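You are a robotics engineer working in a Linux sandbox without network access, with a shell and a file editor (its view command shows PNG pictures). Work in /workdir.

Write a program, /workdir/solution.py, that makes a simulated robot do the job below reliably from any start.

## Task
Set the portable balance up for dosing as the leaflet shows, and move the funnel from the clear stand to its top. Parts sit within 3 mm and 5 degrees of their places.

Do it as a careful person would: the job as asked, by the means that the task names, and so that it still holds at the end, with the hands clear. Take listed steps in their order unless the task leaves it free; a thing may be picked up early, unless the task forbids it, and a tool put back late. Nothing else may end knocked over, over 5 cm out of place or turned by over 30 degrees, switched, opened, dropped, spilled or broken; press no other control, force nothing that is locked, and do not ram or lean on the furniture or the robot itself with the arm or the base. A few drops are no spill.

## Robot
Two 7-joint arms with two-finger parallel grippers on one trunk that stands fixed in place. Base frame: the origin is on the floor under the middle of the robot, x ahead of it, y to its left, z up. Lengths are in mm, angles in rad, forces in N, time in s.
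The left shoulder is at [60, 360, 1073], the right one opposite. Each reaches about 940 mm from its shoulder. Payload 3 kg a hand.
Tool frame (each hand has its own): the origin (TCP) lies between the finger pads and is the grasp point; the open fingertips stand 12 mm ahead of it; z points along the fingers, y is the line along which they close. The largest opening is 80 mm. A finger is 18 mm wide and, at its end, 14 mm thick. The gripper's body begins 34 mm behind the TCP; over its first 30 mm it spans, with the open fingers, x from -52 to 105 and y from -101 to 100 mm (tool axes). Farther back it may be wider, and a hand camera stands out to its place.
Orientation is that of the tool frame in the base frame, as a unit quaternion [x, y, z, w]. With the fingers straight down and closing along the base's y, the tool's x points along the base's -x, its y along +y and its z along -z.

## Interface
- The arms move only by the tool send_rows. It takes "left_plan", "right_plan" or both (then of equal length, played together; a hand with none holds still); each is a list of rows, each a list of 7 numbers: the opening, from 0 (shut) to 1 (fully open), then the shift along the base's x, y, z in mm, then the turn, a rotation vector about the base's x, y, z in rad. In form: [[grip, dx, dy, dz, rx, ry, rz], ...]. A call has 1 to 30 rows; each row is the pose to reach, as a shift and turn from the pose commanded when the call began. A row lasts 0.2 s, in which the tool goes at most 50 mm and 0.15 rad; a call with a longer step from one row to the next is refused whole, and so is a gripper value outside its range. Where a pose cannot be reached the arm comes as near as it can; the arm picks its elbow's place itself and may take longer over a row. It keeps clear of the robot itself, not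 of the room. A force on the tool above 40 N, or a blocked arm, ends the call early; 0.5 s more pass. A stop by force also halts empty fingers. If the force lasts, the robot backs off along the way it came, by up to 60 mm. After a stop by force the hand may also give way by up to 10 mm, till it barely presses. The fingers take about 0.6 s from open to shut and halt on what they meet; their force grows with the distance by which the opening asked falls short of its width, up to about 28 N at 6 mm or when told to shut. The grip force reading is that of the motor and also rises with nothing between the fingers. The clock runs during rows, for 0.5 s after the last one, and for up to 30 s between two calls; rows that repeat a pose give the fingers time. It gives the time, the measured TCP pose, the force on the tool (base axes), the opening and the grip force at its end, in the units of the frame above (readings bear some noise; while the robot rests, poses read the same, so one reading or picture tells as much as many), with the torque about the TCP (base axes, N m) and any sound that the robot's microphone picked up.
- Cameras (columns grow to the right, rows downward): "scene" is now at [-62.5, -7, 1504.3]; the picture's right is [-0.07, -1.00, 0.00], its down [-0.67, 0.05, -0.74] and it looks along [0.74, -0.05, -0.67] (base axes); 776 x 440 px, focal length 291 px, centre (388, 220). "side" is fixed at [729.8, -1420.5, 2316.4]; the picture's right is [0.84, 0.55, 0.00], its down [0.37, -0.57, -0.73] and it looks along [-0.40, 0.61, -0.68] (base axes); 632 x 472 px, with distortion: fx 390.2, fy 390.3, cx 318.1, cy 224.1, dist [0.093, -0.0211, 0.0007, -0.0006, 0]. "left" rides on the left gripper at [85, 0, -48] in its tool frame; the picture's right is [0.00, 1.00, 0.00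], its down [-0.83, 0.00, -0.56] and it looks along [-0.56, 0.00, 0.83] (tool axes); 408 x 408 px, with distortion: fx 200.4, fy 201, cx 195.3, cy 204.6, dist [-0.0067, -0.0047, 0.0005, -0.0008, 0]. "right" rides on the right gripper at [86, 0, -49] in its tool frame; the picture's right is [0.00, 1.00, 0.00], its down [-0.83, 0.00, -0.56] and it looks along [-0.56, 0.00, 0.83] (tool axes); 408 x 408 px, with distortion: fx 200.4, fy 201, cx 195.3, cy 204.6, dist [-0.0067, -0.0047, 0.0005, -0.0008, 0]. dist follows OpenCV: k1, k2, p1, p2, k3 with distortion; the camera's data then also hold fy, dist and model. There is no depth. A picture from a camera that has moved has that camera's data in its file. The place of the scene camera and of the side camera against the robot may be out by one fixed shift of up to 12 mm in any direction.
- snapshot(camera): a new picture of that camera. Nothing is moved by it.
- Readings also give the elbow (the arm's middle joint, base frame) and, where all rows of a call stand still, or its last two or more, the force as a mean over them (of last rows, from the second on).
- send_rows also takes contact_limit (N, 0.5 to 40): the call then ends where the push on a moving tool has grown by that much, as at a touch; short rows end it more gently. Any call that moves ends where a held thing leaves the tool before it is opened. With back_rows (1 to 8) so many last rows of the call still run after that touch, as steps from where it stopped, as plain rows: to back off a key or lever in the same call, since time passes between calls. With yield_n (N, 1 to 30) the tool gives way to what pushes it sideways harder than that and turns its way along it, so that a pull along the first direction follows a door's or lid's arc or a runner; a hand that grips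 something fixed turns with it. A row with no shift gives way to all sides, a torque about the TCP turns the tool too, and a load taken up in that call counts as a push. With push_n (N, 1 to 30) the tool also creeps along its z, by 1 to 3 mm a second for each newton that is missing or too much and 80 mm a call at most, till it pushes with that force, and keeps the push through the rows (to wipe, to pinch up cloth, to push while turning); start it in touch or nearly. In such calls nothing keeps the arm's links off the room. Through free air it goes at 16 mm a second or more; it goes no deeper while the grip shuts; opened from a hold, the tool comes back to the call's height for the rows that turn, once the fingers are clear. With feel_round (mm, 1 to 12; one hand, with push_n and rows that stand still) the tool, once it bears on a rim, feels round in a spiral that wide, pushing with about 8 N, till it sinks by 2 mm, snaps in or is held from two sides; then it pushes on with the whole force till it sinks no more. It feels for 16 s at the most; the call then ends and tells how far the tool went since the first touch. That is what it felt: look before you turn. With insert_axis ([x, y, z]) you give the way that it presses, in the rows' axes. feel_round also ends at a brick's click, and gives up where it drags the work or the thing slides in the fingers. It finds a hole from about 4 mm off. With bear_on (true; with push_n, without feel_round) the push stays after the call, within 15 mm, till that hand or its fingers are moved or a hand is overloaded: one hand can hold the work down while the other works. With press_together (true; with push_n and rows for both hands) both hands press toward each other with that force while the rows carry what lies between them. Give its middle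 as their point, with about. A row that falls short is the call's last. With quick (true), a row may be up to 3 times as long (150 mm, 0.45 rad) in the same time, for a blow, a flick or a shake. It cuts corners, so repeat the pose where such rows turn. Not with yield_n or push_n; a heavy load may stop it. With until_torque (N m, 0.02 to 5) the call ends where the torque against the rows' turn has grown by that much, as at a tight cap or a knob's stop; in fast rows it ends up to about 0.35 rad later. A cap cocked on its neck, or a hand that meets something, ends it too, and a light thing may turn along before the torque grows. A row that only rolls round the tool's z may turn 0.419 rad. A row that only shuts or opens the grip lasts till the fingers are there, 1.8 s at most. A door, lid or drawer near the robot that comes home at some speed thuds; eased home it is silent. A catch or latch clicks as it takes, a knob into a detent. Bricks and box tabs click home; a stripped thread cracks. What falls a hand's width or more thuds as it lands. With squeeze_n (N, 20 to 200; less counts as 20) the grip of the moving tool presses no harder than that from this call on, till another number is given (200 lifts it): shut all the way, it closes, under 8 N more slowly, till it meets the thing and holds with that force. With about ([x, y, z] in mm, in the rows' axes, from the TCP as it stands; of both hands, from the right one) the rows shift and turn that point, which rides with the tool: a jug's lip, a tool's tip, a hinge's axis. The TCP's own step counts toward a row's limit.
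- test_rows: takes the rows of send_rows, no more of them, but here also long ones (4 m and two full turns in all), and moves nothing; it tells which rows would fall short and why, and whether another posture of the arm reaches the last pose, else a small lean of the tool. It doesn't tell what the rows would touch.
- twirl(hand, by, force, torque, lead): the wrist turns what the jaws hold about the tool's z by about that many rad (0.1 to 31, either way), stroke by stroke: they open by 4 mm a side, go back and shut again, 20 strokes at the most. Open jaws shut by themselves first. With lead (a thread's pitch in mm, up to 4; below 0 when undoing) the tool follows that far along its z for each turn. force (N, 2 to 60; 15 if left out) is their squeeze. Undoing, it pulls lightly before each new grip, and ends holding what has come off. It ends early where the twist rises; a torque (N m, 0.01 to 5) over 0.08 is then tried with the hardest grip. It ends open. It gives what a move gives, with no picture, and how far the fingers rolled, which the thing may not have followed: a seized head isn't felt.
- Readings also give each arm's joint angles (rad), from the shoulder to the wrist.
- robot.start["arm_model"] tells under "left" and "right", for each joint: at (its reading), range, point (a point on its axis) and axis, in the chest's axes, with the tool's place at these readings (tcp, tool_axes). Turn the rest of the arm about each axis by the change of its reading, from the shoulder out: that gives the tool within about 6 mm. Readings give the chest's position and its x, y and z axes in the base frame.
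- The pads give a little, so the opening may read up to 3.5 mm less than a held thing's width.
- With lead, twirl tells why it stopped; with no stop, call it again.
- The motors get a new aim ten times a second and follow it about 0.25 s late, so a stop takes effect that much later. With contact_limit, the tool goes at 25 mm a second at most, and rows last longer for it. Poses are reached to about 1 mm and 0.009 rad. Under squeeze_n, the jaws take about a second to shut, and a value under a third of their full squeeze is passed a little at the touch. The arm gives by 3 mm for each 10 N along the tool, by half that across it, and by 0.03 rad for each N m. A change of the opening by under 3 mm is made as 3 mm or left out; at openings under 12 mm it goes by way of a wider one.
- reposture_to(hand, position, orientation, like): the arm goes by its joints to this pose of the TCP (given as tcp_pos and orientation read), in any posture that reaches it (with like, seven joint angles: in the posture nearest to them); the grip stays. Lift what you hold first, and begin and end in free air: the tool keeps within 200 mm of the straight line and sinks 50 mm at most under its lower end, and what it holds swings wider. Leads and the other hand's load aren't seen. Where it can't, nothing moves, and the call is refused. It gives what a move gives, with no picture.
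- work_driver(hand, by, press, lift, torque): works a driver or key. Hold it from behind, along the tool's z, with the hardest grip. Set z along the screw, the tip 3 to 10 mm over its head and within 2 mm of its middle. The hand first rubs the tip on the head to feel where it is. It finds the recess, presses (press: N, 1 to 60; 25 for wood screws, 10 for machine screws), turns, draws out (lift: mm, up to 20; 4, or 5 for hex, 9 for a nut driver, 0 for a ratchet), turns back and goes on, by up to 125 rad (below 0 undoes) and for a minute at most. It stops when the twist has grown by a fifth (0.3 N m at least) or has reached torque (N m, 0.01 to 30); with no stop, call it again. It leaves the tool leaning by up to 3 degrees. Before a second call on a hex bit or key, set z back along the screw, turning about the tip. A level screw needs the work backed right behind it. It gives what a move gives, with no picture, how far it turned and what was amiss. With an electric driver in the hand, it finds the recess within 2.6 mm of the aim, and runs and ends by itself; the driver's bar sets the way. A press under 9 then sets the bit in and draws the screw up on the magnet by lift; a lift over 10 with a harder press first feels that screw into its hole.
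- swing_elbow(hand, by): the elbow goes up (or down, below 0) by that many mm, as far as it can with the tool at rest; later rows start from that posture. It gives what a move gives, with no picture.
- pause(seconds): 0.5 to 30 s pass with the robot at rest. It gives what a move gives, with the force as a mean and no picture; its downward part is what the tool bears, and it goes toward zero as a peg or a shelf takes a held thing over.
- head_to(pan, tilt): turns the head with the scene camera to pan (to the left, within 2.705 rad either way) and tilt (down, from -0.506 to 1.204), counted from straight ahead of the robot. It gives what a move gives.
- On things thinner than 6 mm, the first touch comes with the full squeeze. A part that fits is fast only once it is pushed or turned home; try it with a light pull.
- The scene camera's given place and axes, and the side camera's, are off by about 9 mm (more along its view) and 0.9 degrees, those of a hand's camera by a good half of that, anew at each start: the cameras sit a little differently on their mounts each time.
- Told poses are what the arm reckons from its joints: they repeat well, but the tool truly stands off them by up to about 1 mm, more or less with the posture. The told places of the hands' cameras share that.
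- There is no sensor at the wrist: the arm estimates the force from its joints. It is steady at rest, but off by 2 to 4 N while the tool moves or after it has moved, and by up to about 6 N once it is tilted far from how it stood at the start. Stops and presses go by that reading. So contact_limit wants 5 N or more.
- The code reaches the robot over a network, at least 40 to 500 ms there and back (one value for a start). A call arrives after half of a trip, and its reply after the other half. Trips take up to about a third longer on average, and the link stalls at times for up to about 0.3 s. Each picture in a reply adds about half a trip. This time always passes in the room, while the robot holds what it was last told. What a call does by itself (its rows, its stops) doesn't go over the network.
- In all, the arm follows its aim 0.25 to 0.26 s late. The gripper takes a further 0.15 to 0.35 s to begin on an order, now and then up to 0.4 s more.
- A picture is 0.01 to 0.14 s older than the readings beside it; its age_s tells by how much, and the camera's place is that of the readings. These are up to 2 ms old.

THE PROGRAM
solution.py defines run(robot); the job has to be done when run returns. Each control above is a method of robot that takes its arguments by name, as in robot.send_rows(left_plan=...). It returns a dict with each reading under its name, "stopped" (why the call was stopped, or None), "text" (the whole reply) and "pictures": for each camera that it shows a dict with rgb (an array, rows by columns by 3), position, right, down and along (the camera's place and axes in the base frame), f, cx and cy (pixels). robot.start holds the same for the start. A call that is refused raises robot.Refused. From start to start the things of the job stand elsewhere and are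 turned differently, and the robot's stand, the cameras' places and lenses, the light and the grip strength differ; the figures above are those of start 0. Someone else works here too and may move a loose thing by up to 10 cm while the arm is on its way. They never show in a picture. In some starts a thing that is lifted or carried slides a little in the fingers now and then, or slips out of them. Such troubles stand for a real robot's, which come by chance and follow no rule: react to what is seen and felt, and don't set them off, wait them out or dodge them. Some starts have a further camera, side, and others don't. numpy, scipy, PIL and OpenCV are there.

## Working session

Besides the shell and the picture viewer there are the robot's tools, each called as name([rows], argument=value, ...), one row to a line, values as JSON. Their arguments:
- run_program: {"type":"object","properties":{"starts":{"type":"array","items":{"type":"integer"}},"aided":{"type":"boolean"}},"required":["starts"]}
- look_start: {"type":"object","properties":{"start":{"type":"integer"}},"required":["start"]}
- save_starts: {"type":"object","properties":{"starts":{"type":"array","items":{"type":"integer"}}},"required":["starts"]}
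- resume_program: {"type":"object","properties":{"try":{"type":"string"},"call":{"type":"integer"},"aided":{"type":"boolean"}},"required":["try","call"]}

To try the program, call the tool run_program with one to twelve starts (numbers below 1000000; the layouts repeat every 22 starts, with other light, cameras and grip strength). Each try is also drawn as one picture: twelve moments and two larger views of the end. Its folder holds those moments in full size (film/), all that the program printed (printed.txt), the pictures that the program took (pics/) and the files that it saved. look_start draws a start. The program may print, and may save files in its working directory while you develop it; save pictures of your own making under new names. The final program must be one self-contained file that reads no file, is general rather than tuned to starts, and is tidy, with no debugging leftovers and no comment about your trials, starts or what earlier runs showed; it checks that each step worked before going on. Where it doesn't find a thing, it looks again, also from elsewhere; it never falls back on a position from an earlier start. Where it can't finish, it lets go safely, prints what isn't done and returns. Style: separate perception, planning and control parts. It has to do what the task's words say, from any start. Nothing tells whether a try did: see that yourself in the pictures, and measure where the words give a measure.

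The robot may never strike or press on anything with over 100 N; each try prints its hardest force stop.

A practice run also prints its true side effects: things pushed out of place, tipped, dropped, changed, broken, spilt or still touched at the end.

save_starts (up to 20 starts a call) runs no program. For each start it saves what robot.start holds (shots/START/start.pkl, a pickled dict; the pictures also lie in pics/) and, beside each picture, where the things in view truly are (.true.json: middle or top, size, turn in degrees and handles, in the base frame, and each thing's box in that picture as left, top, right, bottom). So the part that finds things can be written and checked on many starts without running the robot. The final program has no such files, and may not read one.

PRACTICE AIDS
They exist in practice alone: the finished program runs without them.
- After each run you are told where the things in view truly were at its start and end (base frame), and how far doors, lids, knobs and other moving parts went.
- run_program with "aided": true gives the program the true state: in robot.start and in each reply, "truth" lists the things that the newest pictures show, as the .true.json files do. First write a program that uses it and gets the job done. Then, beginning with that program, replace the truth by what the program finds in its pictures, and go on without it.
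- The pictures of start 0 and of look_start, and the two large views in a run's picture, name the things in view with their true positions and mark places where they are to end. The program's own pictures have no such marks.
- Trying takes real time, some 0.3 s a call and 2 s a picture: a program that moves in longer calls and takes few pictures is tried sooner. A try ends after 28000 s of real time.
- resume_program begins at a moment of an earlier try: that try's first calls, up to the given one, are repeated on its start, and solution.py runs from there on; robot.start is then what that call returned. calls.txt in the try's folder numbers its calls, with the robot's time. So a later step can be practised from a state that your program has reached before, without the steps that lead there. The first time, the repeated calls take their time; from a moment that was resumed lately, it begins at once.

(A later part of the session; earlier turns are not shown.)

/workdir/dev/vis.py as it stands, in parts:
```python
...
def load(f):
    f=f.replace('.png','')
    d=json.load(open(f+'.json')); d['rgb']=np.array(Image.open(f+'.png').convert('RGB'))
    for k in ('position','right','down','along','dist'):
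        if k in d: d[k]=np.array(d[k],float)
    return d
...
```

View /workdir/v/a.png

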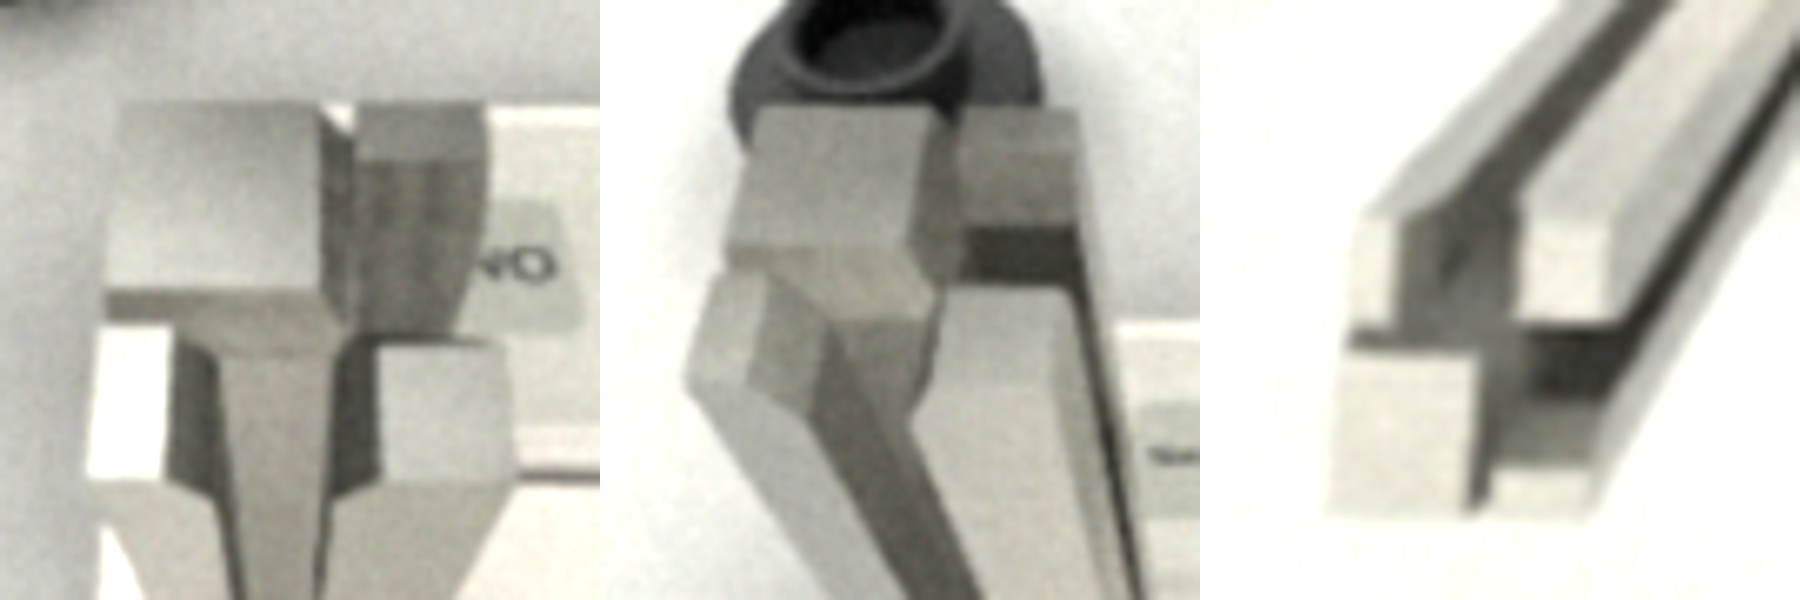

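```bash
cd /workdir; mkdir -p src; cat > src/a_geometry.py <<'EOF'
"""Sets a portable balance up for dosing, in the order of its leaflet.

The pan goes on the spindle, the vial into the pan, the four panes between the posts, the lid on
the posts, the black cup into the lid's collar and the funnel into the cup.

The file has five parts: geometry, the shapes of the things, perception, planning and control,
followed by the job itself. Lengths are in mm, angles in degrees and forces in N. A pose is a 4 x 4
matrix in the robot's base frame.
"""
import itertools
from dataclasses import dataclass

import cv2
import numpy as np
from scipy.ndimage import gaussian_filter1d, maximum_filter
from scipy.spatial import ConvexHull
from scipy.spatial.transform import Rotation

# ======================================================================================
# Geometry
# ======================================================================================

X, Y, Z = np.eye(3)


def unit(v):
    v = np.asarray(v, float)
    return v / np.maximum(np.linalg.norm(v, axis=-1, keepdims=True), 1e-12)


def turn(axis, degrees):
    return Rotation.from_rotvec(np.radians(degrees) * unit(axis)).as_matrix()


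def rotvec(rotation):
    return Rotation.from_matrix(rotation).as_rotvec()


def frame(position=(0, 0, 0), rotation=np.eye(3)):
    pose = np.eye(4)
    pose[:3, :3], pose[:3, 3] = rotation, position
    return pose


def upright(position, yaw=0.0):
    return frame(position, turn(Z, yaw))


def inverse(pose):
    return frame(-pose[:3, :3].T @ pose[:3, 3], pose[:3, :3].T)


def apply(pose, points):
    return np.asarray(points, float) @ pose[:3, :3].T + pose[:3, 3]


def shifted(pose, by):
    return frame(pose[:3, 3] + by, pose[:3, :3])


def raised(pose, by):
    return shifted(pose, by * Z)


def nudged(pose, twist):
    """The pose shifted by twist[:3] and turned about its origin by twist[3:] (rad), in its own axes."""
    return pose @ frame(twist[:3], Rotation.from_rotvec(twist[3:]).as_matrix())


def twist_between(pose, other):
    step = inverse(pose) @ other
    return np.r_[step[:3, 3], rotvec(step[:3, :3])]


def yaw_of(pose):
    return np.degrees(np.arctan2(pose[1, 0], pose[0, 0]))


def lean_of(pose):
    return np.degrees(np.arccos(np.clip(pose[2, 2], -1, 1)))


def wrap(degrees, period=360.0):
    return (degrees + period / 2) % period - period / 2


def distance(pose, other):
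    return np.linalg.norm(pose[:3, 3] - other[:3, 3])


class Solid:
    """A convex body, given by its corners."""

    def __init__(self, corners):
        self.corners = np.asarray(corners, float)
        self.hull = ConvexHull(self.corners)
        planes = np.unique(self.hull.equations.round(4), axis=0)
        self.normals, self.offsets = planes[:, :3], planes[:, 3]
        self.centre = (self.corners.min(0) + self.corners.max(0)) / 2
        self.radius = np.linalg.norm(self.corners - self.centre, axis=1).max()

    def gap(self, points):
        """A lower bound of each point's distance from the body; below zero inside it."""
        return (points @ self.normals.T + self.offsets).max(axis=1)

    def cuts(self, starts, ends, grown=0.0):
        """Whether each line from start to end passes through the body, grown on all sides."""
        a = starts @ self.normals.T + self.offsets - grown
        b = ends @ self.normals.T + self.offsets - grown
        crossing = a / np.where(a == b, 1e-12, a - b)
        enter = np.where((a > 0) & (b <= 0), crossing, 0).max(axis=1)
        leave = np.where((a <= 0) & (b > 0), crossing, 1).min(axis=1)
        return (enter < leave) & ~((a > 0) & (b > 0)).any(axis=1)

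    def skin(self, spacing):
        """Points all over the surface, about that far apart."""
        points = []
        for a, b, c in self.corners[self.hull.simplices]:
            n = int(2 * max(map(np.linalg.norm, (a - b, b - c, c - a))) / spacing) + 1
            i, j = np.nonzero(np.add.outer(np.arange(n + 1), np.arange(n + 1)) <= n)
            points.append(a + np.outer(i / n, b - a) + np.outer(j / n, c - a))
        points = np.vstack([self.corners] + points)
        _, first = np.unique(np.floor(points / spacing), axis=0, return_index=True)
        return points[first]


def box(xs, ys, zs):
    return Solid(list(itertools.product(xs, ys, zs)))


def drum(*profile):
    """A convex solid of revolution about z; the profile lists (radius, height)."""
    angles = np.linspace(0, 2 * np.pi, 16, endpoint=False)
    return Solid([(r * np.cos(a), r * np.sin(a), z) for r, z in profile for a in angles])
EOF
cat > src/b_shapes_core.py <<'EOF'


# ======================================================================================
# Shapes
# ======================================================================================

# What sets an edge off in a picture: any change, or the thing's being darker, lighter,
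# greener or redder than what lies beside it.
ANY, DARK, LIGHT, GREEN, RED = range(5)

EDGE = np.dtype([("point", float, 3), ("tangent", float, 3), ("outward", float, 3),
                 ("faces", float, (2, 3)), ("cue", int), ("width", float), ("outline", bool)])
EDGE_SPACING = 3.0


def edge_points(points, tangent, outward, faces, cue, width, outline):
    edges = np.zeros(len(points), EDGE)
    edges["point"], edges["tangent"], edges["outward"] = points, unit(tangent), unit(outward)
    edges["faces"][:, 0], edges["faces"][:, 1] = faces
    edges["cue"], edges["width"], edges["outline"] = cue, width, outline
    return edges


def along(a, b):
    a, b = np.asarray(a, float), np.asarray(b, float)
    n = max(1, round(np.linalg.norm(b - a) / EDGE_SPACING))
    return a + np.outer((np.arange(n) + 0.5) / n, b - a), b - a


def corner(a, b, face, other_face, cue):
    """A straight edge between two faces, which counts where it is part of the outline."""
    return edge_points(*along(a, b), np.add(face, other_face), (face, other_face), cue, 0, True)


def border(a, b, face, outward, cue):
    """The straight border of a patch on a face."""
    return edge_points(*along(a, b), outward, (face, face), cue, 0, False)


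def stripe(a, b, face, width, cue):
    """A narrow straight line on a face, or in free air if the face is zero."""
    return edge_points(*along(a, b), Z, (face, face), cue, width, False)


def ring(radius, height, face, cue, width=0.0, outline=False, inward=False):
    """A circle about z on a level face (1 up, -1 down, 0 in glass)."""
    angles = np.linspace(0, 2 * np.pi, round(2 * np.pi * radius / 2.0), endpoint=False)
    radial = np.c_[np.cos(angles), np.sin(angles), 0 * angles]
    outward = radial + face * Z if outline else -radial if inward else radial
    return edge_points(radius * radial + height * Z, np.cross(Z, radial), outward,
                       (face * Z, radial if outline else face * Z), cue, width, outline)


def wall_outline(low, high, cue, eye):
    """The two lines along which the eye grazes a round wall between two (radius, height) points."""
    (r0, z0), (r1, z1) = low, high
    grazing = (r0 + (eye[2] - z0) * (r1 - r0) / (z1 - z0)) / max(np.hypot(eye[0], eye[1]), 1e-6)
    if abs(grazing) > 0.97:
        return []
    lines = []
    for sign in (1, -1):
        angle = np.arctan2(eye[1], eye[0]) + sign * np.arccos(grazing)
        radial = np.array([np.cos(angle), np.sin(angle), 0])
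        lines.append(border(r0 * radial + z0 * Z, r1 * radial + z1 * Z, 0 * Z, radial, cue))
    return lines


class Shape:
    """A thing's edges for the eye and its solids for sight lines and clearances, in its own frame."""

    def __init__(self, name, solids, edges=(), walls=(), opaque=True, is_round=False):
        self.name, self.solids, self.walls = name, solids, walls
        self.edges = np.concatenate(edges) if edges else np.zeros(0, EDGE)
        self.opaque, self.is_round = opaque, is_round
        self.corners = np.vstack([solid.corners for solid in solids])

    def edges_seen_from(self, eye):
        edges = np.concatenate([self.edges] + [line for wall in self.walls
                                               for line in wall_outline(*wall, eye)])
        sight = unit(eye - edges["point"])
        facing = np.einsum("nfk,nk->nf", edges["faces"], sight)
        in_air = ~edges["faces"].any(axis=(1, 2))
        on_outline = (facing.max(axis=1) > 0) & (facing.min(axis=1) < 0)
        edges = edges[np.where(edges["outline"], on_outline, in_air | (facing[:, 0] > 0.2))]
        if self.opaque and len(edges):
            sight = unit(eye - edges["point"])
            starts = edges["point"] + 1.0 * sight
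            behind = edges["point"] + 1.5 * edges["outward"] - 2.0 * sight
            hidden = np.zeros(len(edges), bool)
            for solid in self.solids:
                hidden |= solid.cuts(starts, eye[None], -0.4)
                if self.is_round:
                    hidden |= edges["outline"] & solid.cuts(behind, behind - 100 * sight)
            edges = edges[~hidden]
        return edges
EOF
cat > src/d_perception_core.py <<'EOF'


# ======================================================================================
# Perception
# ======================================================================================

@dataclass(eq=False)
class Thing:
    shape: Shape
    pose: np.ndarray

    @property
    def position(self):
        return self.pose[:3, 3]

    def hides(self, points, eye, grown):
        local = inverse(self.pose)
        points, eye = apply(local, points), apply(local, eye[None])
        hidden = np.zeros(len(points), bool)
        for solid in self.shape.solids:
            hidden |= solid.cuts(points, eye, grown)
        return hidden


class View:
    """A picture, the camera that took it and what stood in its way."""

    def __init__(self, camera, picture, mount, blockers=()):
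        self.camera, self.blockers = camera, list(blockers)
        axes = np.array([picture[k] for k in ("right", "down", "along")], float).T
        self.told = frame(picture["position"], Rotation.from_matrix(axes).as_matrix())
        self.pose = self.told @ mount
        self.focal = np.array([picture["f"], picture.get("fy", picture["f"])], float)
        self.middle = np.array([picture["cx"], picture["cy"]], float)
        self.lens = np.array(picture.get("dist", np.zeros(5)), float)
        rgb = np.asarray(picture["rgb"], np.float32)[..., :3]
        self.size = np.array(rgb.shape[1::-1])
        self.rgb = rgb / self.white_point(rgb)

    @staticmethod
    def white_point(rgb):
        """The colour of the bright, plain surfaces that fill most of a picture."""
        pixels = rgb[::3, ::3].reshape(-1, 3)
        brightness = pixels.sum(axis=1)
        low, high = np.percentile(brightness, (50, 90))
        return np.median(pixels[(brightness >= low) & (brightness <= high)], axis=0).clip(20)

    @property
    def eye(self):
        return self.pose[:3, 3]

    def project(self, points):
        """Pixels of points in the base frame, and their depths."""
        local = (points - self.eye) @ self.pose[:3, :3]
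        depth = local[..., 2]
        x, y = np.moveaxis((local[..., :2] / np.maximum(depth, 1.0)[..., None]).clip(-2, 2), -1, 0)
        k1, k2, p1, p2, k3 = self.lens
        r2 = x * x + y * y
        radial = 1 + r2 * (k1 + r2 * (k2 + r2 * k3))
        flat = np.stack([x * radial + 2 * p1 * x * y + p2 * (r2 + 2 * x * x),
                         y * radial + 2 * p2 * x * y + p1 * (r2 + 2 * y * y)], axis=-1)
        return flat * self.focal + self.middle, depth

    def shows(self, pixels, depth, margin=3):
        return (depth > 20) & (pixels > margin).all(-1) & (pixels < self.size - 1 - margin).all(-1)

    def clear(self, points, others=()):
        """Whether each point is in the picture with nothing opaque before it."""
        seen = self.shows(*self.project(points))
        for things, grown in ((self.blockers, 2.5), (others, -0.5)):
            for thing in things:
                if thing.shape.opaque and seen.any():
                    seen[seen] = ~thing.hides(points[seen], self.eye, grown)
        return seen

    def edges_of(self, thing, others=()):
        """The thing's edges that this view should show, in the base frame."""
        edges = thing.shape.edges_seen_from(apply(inverse(thing.pose), self.eye))
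        edges["point"] = apply(thing.pose, edges["point"])
        for key in ("tangent", "outward"):
            edges[key] = edges[key] @ thing.pose[:3, :3].T
        return edges[self.clear(edges["point"], [o for o in others if o is not thing])]

    def across(self, edges):
        """For each edge point: its pixel, the outward normal in the picture, how far the pixel moves
        along that normal for a step of the point, and the pixels for each mm along the edge."""
        pixels, _ = self.project(edges["point"])
        slope = (self.project(edges["point"][:, None] + 0.01 * np.eye(3))[0] - pixels[:, None]) / 0.01
        tangent = np.einsum("nk,nkc->nc", edges["tangent"], slope)
        normal = unit(tangent[:, ::-1] * (1, -1))
        gradient = np.einsum("nkc,nc->nk", slope, normal)
        sign = np.where((gradient * edges["outward"]).sum(axis=1) < 0, -1, 1)[:, None]
        return pixels, normal * sign, gradient * sign, np.linalg.norm(tangent, axis=1)

    def sample(self, pixels):
        pixels = pixels.astype(np.float32)
        return cv2.remap(self.rgb, pixels[..., 0], pixels[..., 1], cv2.INTER_LINEAR,
                         borderMode=cv2.BORDER_REPLICATE)


# For each cue, the mix of red, green and blue that is high on the thing's side of an edge.
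CUE_MIX = np.array([[0, 0, 0], [-1 / 3] * 3, [1 / 3] * 3, [-1.2, 1.2, 0], [1, -1, 0]])
PROFILE_STEP = 0.5
FAINTEST_EDGE = 0.007


def edge_responses(view, edges, pixels, normals, scale, reach):
    """How well the picture matches each edge point at offsets along its normal, up to reach pixels."""
    half_width = np.maximum(edges["width"] * scale / 2, 1.0) / PROFILE_STEP
    n = int(reach / PROFILE_STEP)
    pad = int(half_width.max()) + 6
    offsets = np.arange(-n - pad, n + pad + 1) * PROFILE_STEP
    line = pixels[:, None] + offsets[:, None] * normals[:, None]
    sideways = (normals[:, ::-1] * (1, -1))[:, None]
    profile = sum(view.sample(line + k * sideways) for k in (-1, 0, 1)) / 3
    slope = gaussian_filter1d(profile, 0.7 / PROFILE_STEP, axis=1, order=1) / PROFILE_STEP
    fall = -np.einsum("nsc,nc->ns", slope, CUE_MIX[edges["cue"]])
    fall = np.where((edges["cue"] == ANY)[:, None], np.sqrt((slope ** 2).mean(axis=2)), fall)
    index = np.arange(pad, pad + 2 * n + 1)[None]
    half = np.round(half_width).astype(int)[:, None]
    ridge = (np.take_along_axis(fall, index + half, 1) - np.take_along_axis(fall, index - half, 1)) / 2
    return offsets[index[0]], np.where((edges["width"] > 0)[:, None], ridge, fall[:, index[0]])


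def match_edges(view, edges, tolerance):
    """Seeks each edge point in the picture, within some tolerance (pixels) of its expected place.

    Gives the offsets found (nan for none), their weights, and the gradients of View.across."""
    pixels, normals, gradient, stretch = view.across(edges)
    offsets, response = edge_responses(view, edges, pixels, normals,
                                       np.linalg.norm(gradient, axis=1), 2 * tolerance + 1.5)
    before, at, after = response[:, :-2], response[:, 1:-1], response[:, 2:]
    peak = (at > before) & (at >= after) & (at > FAINTEST_EDGE)
    merit = np.where(peak, at * np.exp(-0.5 * (offsets[1:-1] / tolerance) ** 2), 0)
    best = (np.arange(len(edges)), merit.argmax(axis=1))
    before, at, after = before[best], at[best], after[best]
    fine = 0.5 * (before - after) / np.minimum(before - 2 * at + after, -1e-9)
    found = np.where(peak[best], offsets[1:-1][best[1]] + PROFILE_STEP * fine, np.nan)
    firmness = at.clip(1e-6) ** 2 / (at.clip(1e-6) ** 2 + (2.5 * FAINTEST_EDGE) ** 2)
    return found, firmness * np.minimum(stretch, 1.0), gradient
EOF
cat > dev/metro.py <<'EOF'
"""Offline metrology: joint fit of shape parameters, poses, mounts."""
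import sys,glob,json; sys.path.insert(0,'dev')
import vis
exec(open('src/a_geometry.py').read()); exec(open('src/b_shapes_core.py').read()); exec(open('src/d_perception_core.py').read())
np.set_printoptions(precision=2,suppress=True,linewidth=180)
NOMINAL=frame((85.5,0,-48.5),np.array([[0,1,0],[-.8265,0,-.563],[-.563,0,.8265]]).T)
def hand(op=80):
    s=[Solid([(x*a,y,z) for a,z in ((14,-34),(24,-45),(31,-75),(31,-126)) for x in(-1,1) for y in(-102,102)])]
    for k in(-1,1):
        s+=[box((-9.5,9.5),(k*op/2,k*(op/2+14)),(-6,12.5)),Solid([(x,k*(op/2+y),z) for x,y,z in [(a*9.5,b,-6) for a in(-1,1) for b in(6,16)]+[(a*11,b,-34) for a in (-1,1) for b in (9,27)]])]
    return Shape('hand',s)
HAND=hand()
def mkview(f,mounts):
    p=vis.load(f); cam='left' if 'left' in f else 'right'
    v=View(cam,p,mounts[cam]); v.file=f; v.raw=p['rgb']
    v.blockers=[Thing(HAND,v.told@inverse(NOMINAL))]; v.fix=np.eye(4)
    return v
def overlay(v,things,scale=3,crop=None):
    im=cv2.resize(v.raw,None,fx=scale,fy=scale,interpolation=cv2.INTER_CUBIC)
    for t in things:
        e=v.edges_of(t,things)
        if not len(e): continue
        off,w,g=match_edges(v,e,1.0); px,_=v.project(e['point'])
        for p,o in zip(px,off):
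            c=(0,255,0) if abs(o)<0.7 else (255,255,0) if abs(o)<1.5 else (255,0,0)
            cv2.circle(im,tuple(np.round(((p+0.5)*scale-0.5)*8).astype(int)),8,c,-1,cv2.LINE_AA,3)
    return im
def solve(views,mounts,items,tols,fitmount=True,view_slack=(0.5,0.08),verbose=True):
    """items: list of dict(build=fn(params)->Shape, params=dict, free=[names], pose, slack)"""
    import builtins
    for tol in tols:
        things=[Thing(it['build'](it['params']),it['pose']) for it in items]
        idx={}; n=0
        for c in mounts: idx[c]=n; n+=6
        for i,v in enumerate(views): idx[i]=n; n+=6
        for it in items: it['o']=n; n+=6+len(it['free'])
        rowsJ=[];rowsr=[];rowsw=[];tag=[]
        for k,(it,t) in enumerate(zip(items,things)):
            for i,v in enumerate(views):
                if 'only' in it and not it['only'](v): continue
                eye=apply(inverse(t.pose),v.eye)
                e=v.edges_of(t,things)
                if len(e)<5: continue
                off,w,g=match_edges(v,e,tol); ok=np.isfinite(off)
                J=np.zeros((len(e),n))
                gl=g@t.pose[:3,:3]; pl=apply(inverse(t.pose),e['point'])
                J[:,it['o']:it['o']+6]=np.c_[gl,np.cross(pl,gl)]
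                gc=g@v.pose[:3,:3]; pc=apply(inverse(v.pose),e['point'])
                Jc=-np.c_[gc,np.cross(pc,gc)]
                J[:,idx[i]:idx[i]+6]=Jc; J[:,idx[v.camera]:idx[v.camera]+6]=Jc
                def allpts(s): return np.concatenate([s.edges]+[l for wl in s.walls for l in wall_outline(*wl,eye)])['point']
                base=allpts(t.shape)
                from scipy.spatial import cKDTree
                near=cKDTree(base).query(pl)[1]
                if 'alt' not in it or it.get('alt_tol') is not things:
                    it['alt']=[it['build']({**it['params'],nm:it['params'][nm]+1e-4}) for nm in it['free']]; it['alt_tol']=things
                for j,s2 in enumerate(it['alt']):
                    b2=allpts(s2)
                    if len(b2)==len(base): J[:,it['o']+6+j]=(((b2-base)/1e-4)[near]*gl).sum(1)
                rowsJ.append(J[ok].astype(np.float32)); rowsr.append(off[ok]); rowsw.append(w[ok]); tag+=[k]*ok.sum()
        J=np.vstack(rowsJ); r=np.concatenate(rowsr); w=np.concatenate(rowsw); tag=np.array(tag)
        sig=np.zeros(n); x0=np.zeros(n)
        for c in mounts: sig[idx[c]:idx[c]+6]=[5,5,5,.01,.01,.01] if fitmount else 1e-6; x0[idx[c]:idx[c]+6]=twist_between(mounts[c],np.eye(4)) if fitmount else 0
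        for i,v in enumerate(views): sig[idx[i]:idx[i]+6]=[view_slack[0]]*3+[np.radians(view_slack[1])]*3; x0[idx[i]:idx[i]+6]=twist_between(v.fix,np.eye(4))
        for it in items:
            sig[it['o']:it['o']+6]=np.maximum(np.r_[it['slack'][:3],np.radians(it['slack'][3:])],1e-7); sig[it['o']+6:it['o']+6+len(it['free'])]=it.get('psig',2)
        x=np.zeros(n)
        for _ in range(4):
            res=r-J@x; ww=w/(1+(res/(0.6*tol))**2)/1.0
            H=(J.T*ww)@J+np.diag(sig**-2.); x=np.linalg.solve(H,J.T@(ww*r)+x0/sig**2)
        for c in mounts: mounts[c]=nudged(mounts[c],x[idx[c]:idx[c]+6])
        for i,v in enumerate(views): v.fix=nudged(v.fix,x[idx[i]:idx[i]+6]); v.pose=v.told@mounts[v.camera]@v.fix
        for it in items:
            it['pose']=nudged(it['pose'],x[it['o']:it['o']+6])
            for j,nm in enumerate(it['free']): it['params'][nm]+=x[it['o']+6+j]
        if verbose: print('tol',tol,'n',len(r),'med',[round(float(np.median(abs(r[tag==k]))),2) for k in range(len(items))])
    sd=np.sqrt(np.diag(np.linalg.inv(H)))
    for c in mounts: tw=twist_between(np.eye(4),mounts[c]); print(c,tw[:3],np.degrees(tw[3:]),'sd',sd[idx[c]:idx[c]+3])
    for it in items: print(it['build'].__name__,it['pose'][:3,3],round(yaw_of(it['pose']),2),round(lean_of(it['pose']),2),{k:(round(float(it['params'][k]),2)) for k in it['free']})
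    return [Thing(it['build'](it['params']),it['pose']) for it in items]
EOF
cat > dev/m1.py <<'EOF'
exec(open('dev/metro.py').read())
import pickle
def balance(p):
    o,i,d,top=p['out'],p['inn'],p['deck'],p['top']
    solids=[box((-76,64),(-76,76),(0,d))]; E=[]
    for sx,sy in itertools.product((-1,1),repeat=2):
        solids.append(box((sx*i,sx*o),(sy*i,sy*o),(d,top)))
        for (x,fx),(y,fy) in itertools.product(((o,1),(i,-1)),repeat=2):
            E.append(corner((sx*x,sy*y,d+2),(sx*x,sy*y,top-3),sx*fx*X,sy*fy*Y,DARK))
        E.append(corner((sx*o,sy*(o-7),top),(sx*o,sy*o,top),sx*X,Z,DARK))
        E.append(corner((sx*(o-7),sy*o,top),(sx*o,sy*o,top),sy*Y,Z,DARK))
        E.append(stripe((sx*p['slot'],sy*i,d+4),(sx*p['slot'],sy*i,top-8),-sy*Y,4,DARK))
        E.append(stripe((sx*i,sy*p['slot'],d+4),(sx*i,sy*p['slot'],top-8),-sx*X,4,DARK))
        for (a,fa) in ((o,1),(i,-1)):
            E.append(border((sx*a,sy*(i+1),d),(sx*a,sy*(o-1),d),sx*fa*X,sx*fa*X-Z,DARK))
            E.append(border((sx*(i+1),sy*a,d),(sx*(o-1),sy*a,d),sy*fa*Y,sy*fa*Y-Z,DARK))
    t=p['tray']
    for u,v in ((X,Y),(-X,Y),(Y,X),(-Y,X)): E.append(border(t*u-40*v+p['trayz']*Z,t*u+40*v+p['trayz']*Z,Z,u,DARK))
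    A=np.array([p['x0'],0,p['z0']]);B=np.array([p['x1'],0,p['z1']]); up=unit(A-B); nrm=np.cross(up,Y)
    yl,yr=p['yl']*Y,p['yr']*Y
    E+=[border(A+yl,A+yr,nrm,up,DARK),border(B+yl,B+yr,nrm,-up,DARK),border(A+yl,B+yl,nrm,Y,DARK),border(A+yr,B+yr,nrm,-Y,DARK)]
    E.append(ring(p['dr'],p['dz'],1,DARK))
    return Shape('balance',solids,E)
if __name__=='__main__':
    mounts={'left':np.eye(4),'right':np.eye(4)}
    fs=[f'runs/004_start0/pics/{n:03d}_left.png' for n in (19,37,41,44,46)]+sorted(glob.glob('runs/008_start0/pics/*left.png'))[-5:]+sorted(glob.glob('runs/005_start0/pics/*right.png'))[1:7]+[f'runs/008_start0/pics/{n:03d}_right.png' for n in (23,27,30,33,35,38,40,42)]
    views=[mkview(f,mounts) for f in fs]
    P=dict(out=64,inn=48.5,deck=46,top=146,slot=57,tray=47,trayz=46,x0=-88,z0=35,x1=-113,z1=22.5,yl=56.5,yr=-14,dr=12,dz=49)
    it=dict(build=balance,params=P,free=[],pose=upright((822,-50,725)),slack=[10,10,1e-5,0,0,1e-5])
    solve(views,mounts,[it],[8,6,6,4,4,3],view_slack=(0.3,0.05))
    it['free']=[k for k in P]; it['slack']=[10,10,1e-5,0,0,1]
    th=solve(views,mounts,[it],[3,2,2,1.5,1.5,1,1,1])
    print(np.array([twist_between(np.eye(4),v.fix)*[1,1,1,57,57,57] for v in views]).std(0))
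    pickle.dump((mounts,P,it['pose']),open('dev/m1.pkl','wb'))
    ims=[overlay(views[i],th,2)[::-1,::-1] for i in (2,6,10,16,19,20)]
    cv2.imwrite('v/a.png',np.vstack([np.hstack(ims[:3]),np.hstack(ims[3:])])[...,::-1][::1,::1])
EOF
time python3 dev/m1.py
```

```text
tol 8 n 11676 med [4.34]
tol 6 n 11700 med [1.92]
tol 6 n 11786 med [0.98]
tol 4 n 11805 med [0.82]
tol 4 n 11843 med [0.79]
tol 3 n 11808 med [0.77]
left [  0.34  -2.33 -13.93] [ 0.8  -0.28 -0.12] sd [0.21 0.23 0.17]
right [ 0.63  1.49 -2.47] [ 0.05  0.72 -0.69] sd [0.11 0.13 0.11]
balance [811.14 -49.27 725.  ] -0.0 0.0 {}
tol 3 n 11821 med [0.76]
tol 2 n 12019 med [0.19]
tol 2 n 12024 med [0.16]
tol 1.5 n 11930 med [0.16]
tol 1.5 n 11917 med [0.16]
tol 1 n 11744 med [0.15]
tol 1 n 11712 med [0.15]
tol 1 n 11713 med [0.15]
left [  0.51  -3.99 -12.22] [ 0.45 -0.34 -0.07] sd [0.27 0.31 0.52]
right [ 2.05 -0.53 -1.73] [-0.45  0.33 -0.39] sd [0.18 0.28 0.45]
balance [811.29 -49.43 725.  ] -0.02 0.0 {'out': 63.18, 'inn': 49.23, 'deck': 44.39, 'top': 144.95, 'slot': 57.23, 'tray': 47.23, 'trayz': 44.58, 'x0': -87.03, 'z0': 38.46, 'x1': -112.43, 'z1': 28.77, 'yl': 57.36, 'yr': -13.27, 'dr': 12.84, 'dz': 45.85}
[0.26 0.15 0.17 0.02 0.02 0.02]
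real	0m5.103s
user	0m7.275s
sys	0m0.430s
```

View /workdir/v/a.png

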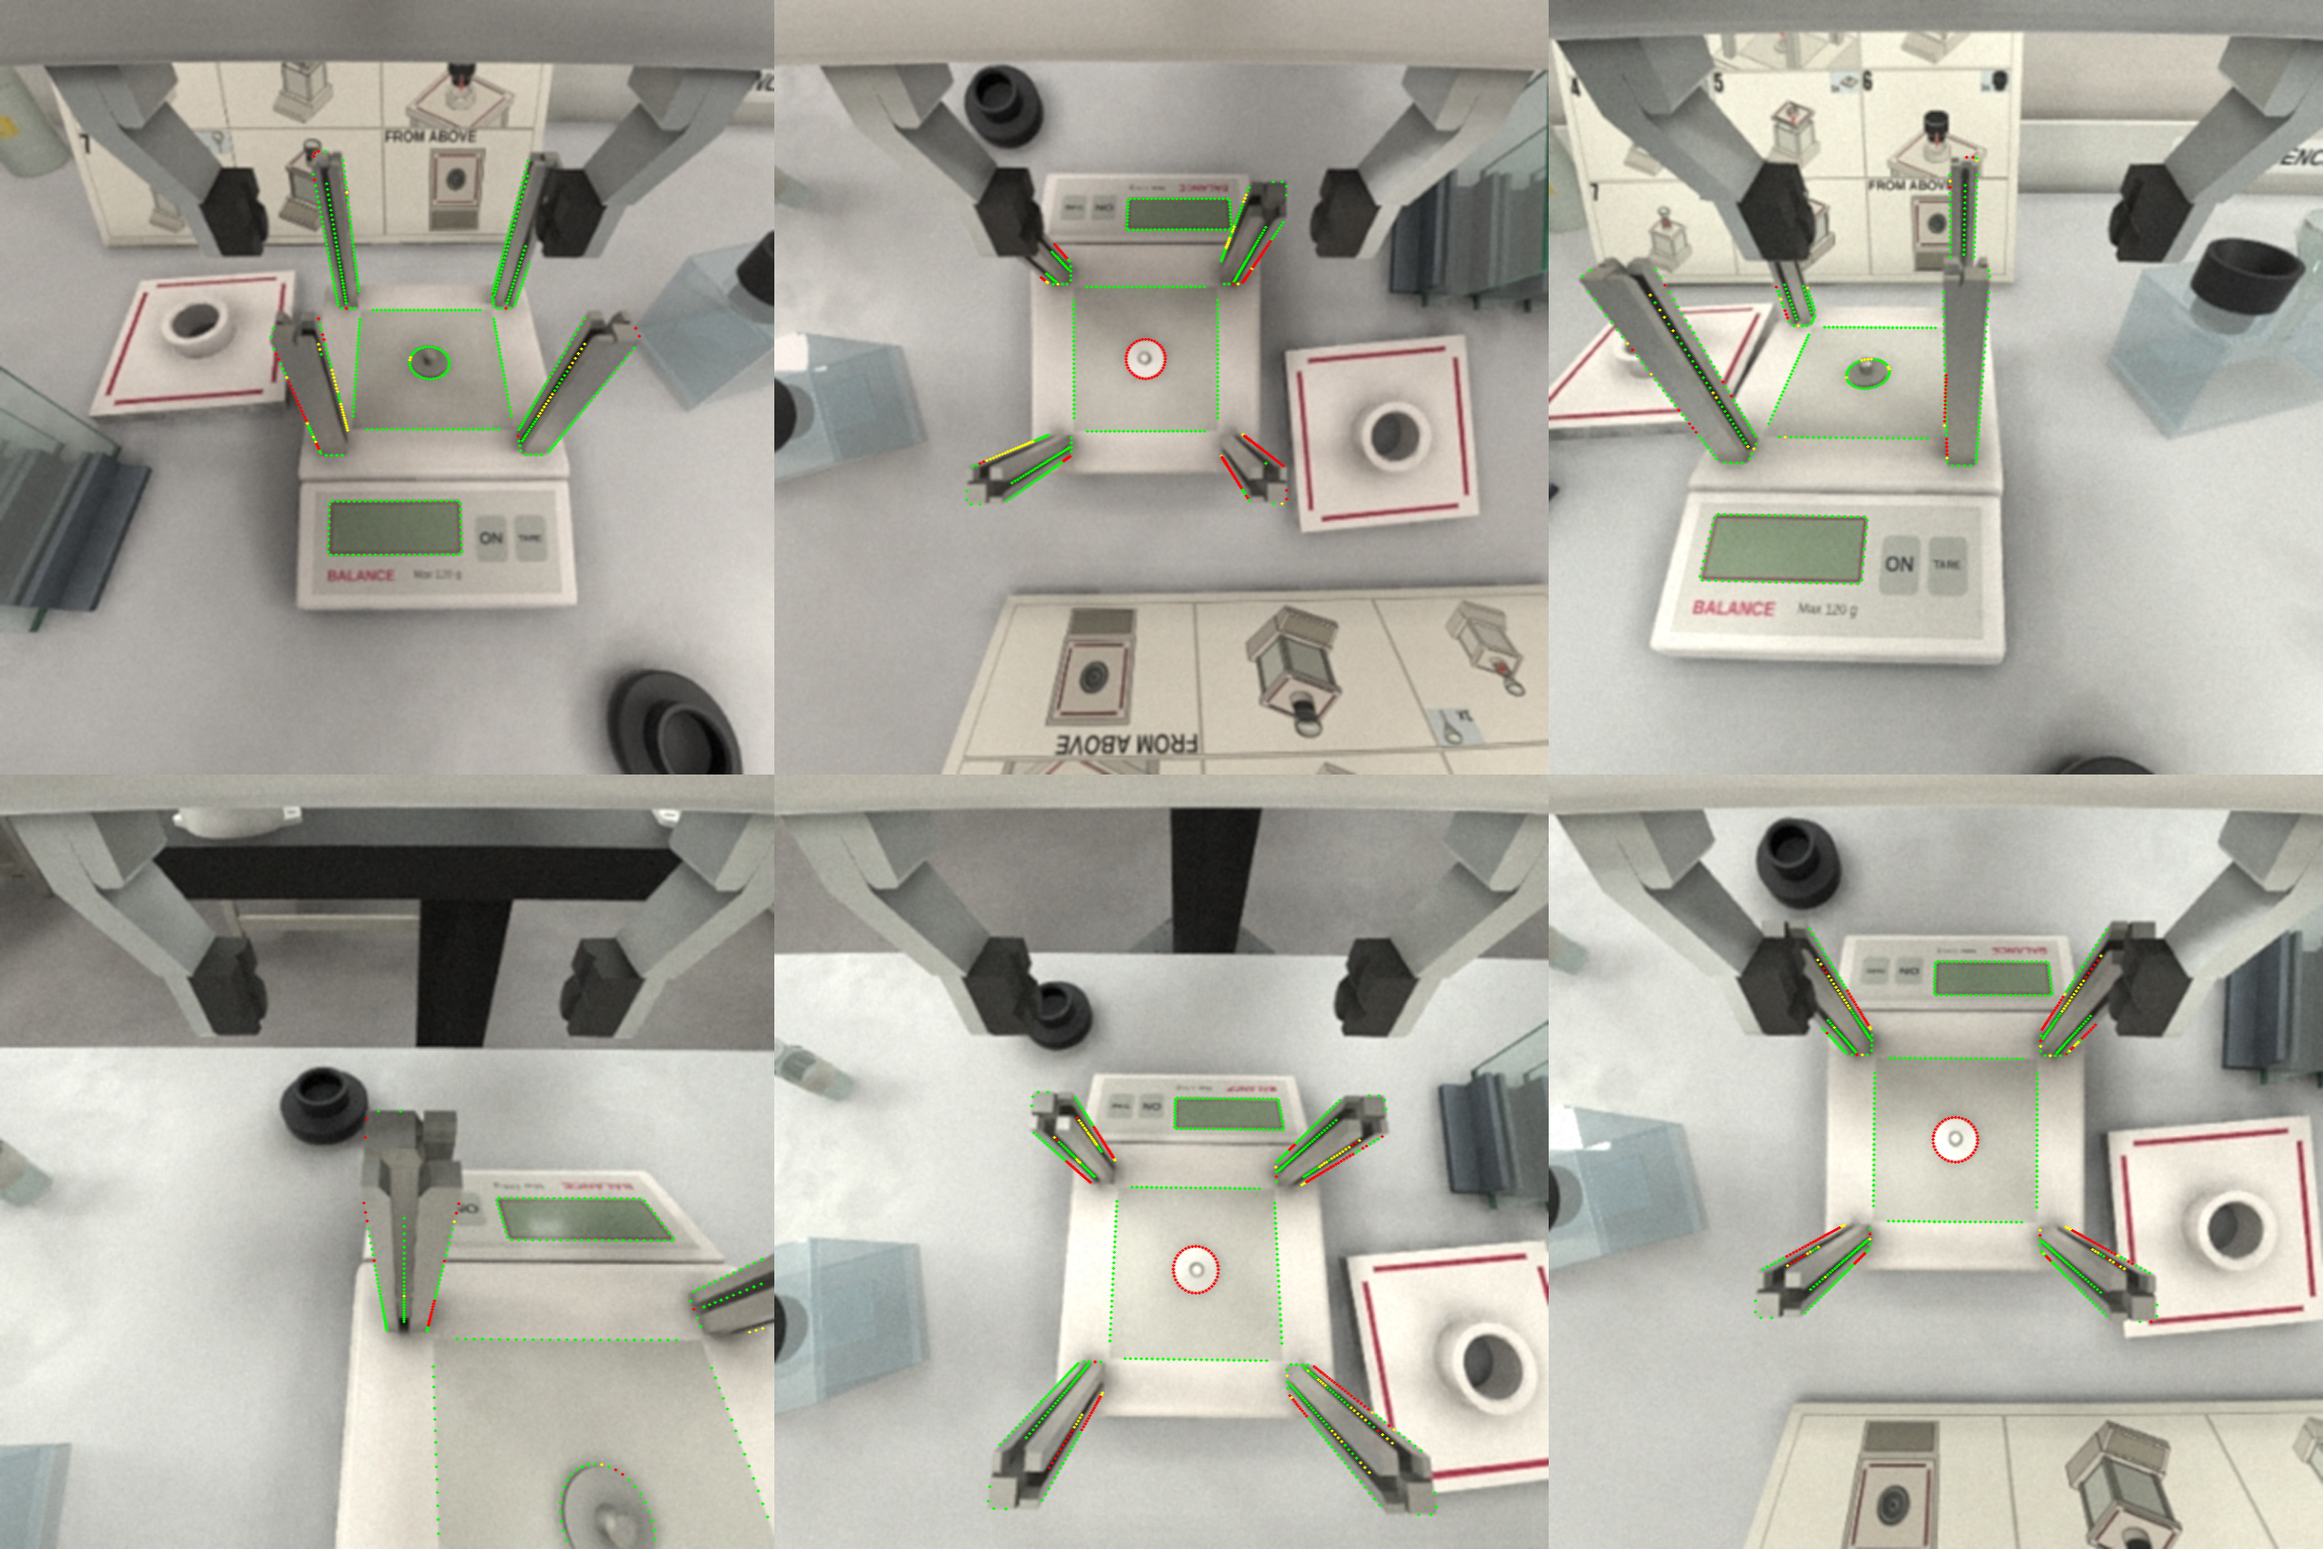

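```bash
cd /workdir && ls -la . src dev v | head -120
```

```text
.:
total 52
drwxr-xr-x  9 agent agent 4096 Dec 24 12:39 .
drwxr-xr-x 22 root  root  4096 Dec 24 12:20 ..
drwxr-xr-x  2 agent agent 4096 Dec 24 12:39 dev
drwxr-xr-x  2 agent agent 4096 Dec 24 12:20 pics
drwxr-xr-x  8 agent agent 4096 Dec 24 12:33 runs
drwxr-xr-x 24 agent agent 4096 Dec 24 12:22 shots
-rw-r--r--  1 agent agent 4177 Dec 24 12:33 solution.py
drwxr-xr-x  2 agent agent 4096 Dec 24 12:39 src
drwxr-xr-x  3 agent agent 4096 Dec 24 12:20 start0
-rw-r--r--  1 agent agent  696 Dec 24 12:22 truth.py
drwxr-xr-x  2 agent agent 4096 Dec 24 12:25 v

dev:
total 36
drwxr-xr-x 2 agent agent 4096 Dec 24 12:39 .
drwxr-xr-x 9 agent agent 4096 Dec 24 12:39 ..
-rw-r--r-- 1 agent agent 2587 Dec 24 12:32 lib0.py
-rw-r--r-- 1 agent agent 1006 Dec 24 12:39 m1.pkl
-rw-r--r-- 1 agent agent 2562 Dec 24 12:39 m1.py
-rw-r--r-- 1 agent agent 5221 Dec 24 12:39 metro.py
-rw-r--r-- 1 agent agent  604 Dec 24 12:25 mont.py
-rw-r--r-- 1 agent agent 1415 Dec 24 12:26 vis.py

src:
total 32
drwxr-xr-x 2 agent agent 4096 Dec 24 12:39 .
drwxr-xr-x 9 agent agent 4096 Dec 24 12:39 ..
-rw-r--r-- 1 agent agent 4503 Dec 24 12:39 a_geometry.py
-rw-r--r-- 1 agent agent 4385 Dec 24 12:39 b_shapes_core.py
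-rw-r--r-- 1 agent agent 6936 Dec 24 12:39 d_perception_core.py

v:
total 18796
drwxr-xr-x 2 agent agent    4096 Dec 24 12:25 .
drwxr-xr-x 9 agent agent    4096 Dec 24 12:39 ..
-rw-r--r-- 1 agent agent 4725488 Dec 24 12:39 a.png
-rw-r--r-- 1 agent agent 3821512 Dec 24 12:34 b.png
-rw-r--r-- 1 agent agent 2791893 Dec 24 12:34 c.png
-rw-r--r-- 1 agent agent 2597798 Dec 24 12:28 d.png
-rw-r--r-- 1 agent agent 2870392 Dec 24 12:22 scenes0.png
-rw-r--r-- 1 agent agent 2423459 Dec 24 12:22 scenes1.png
```

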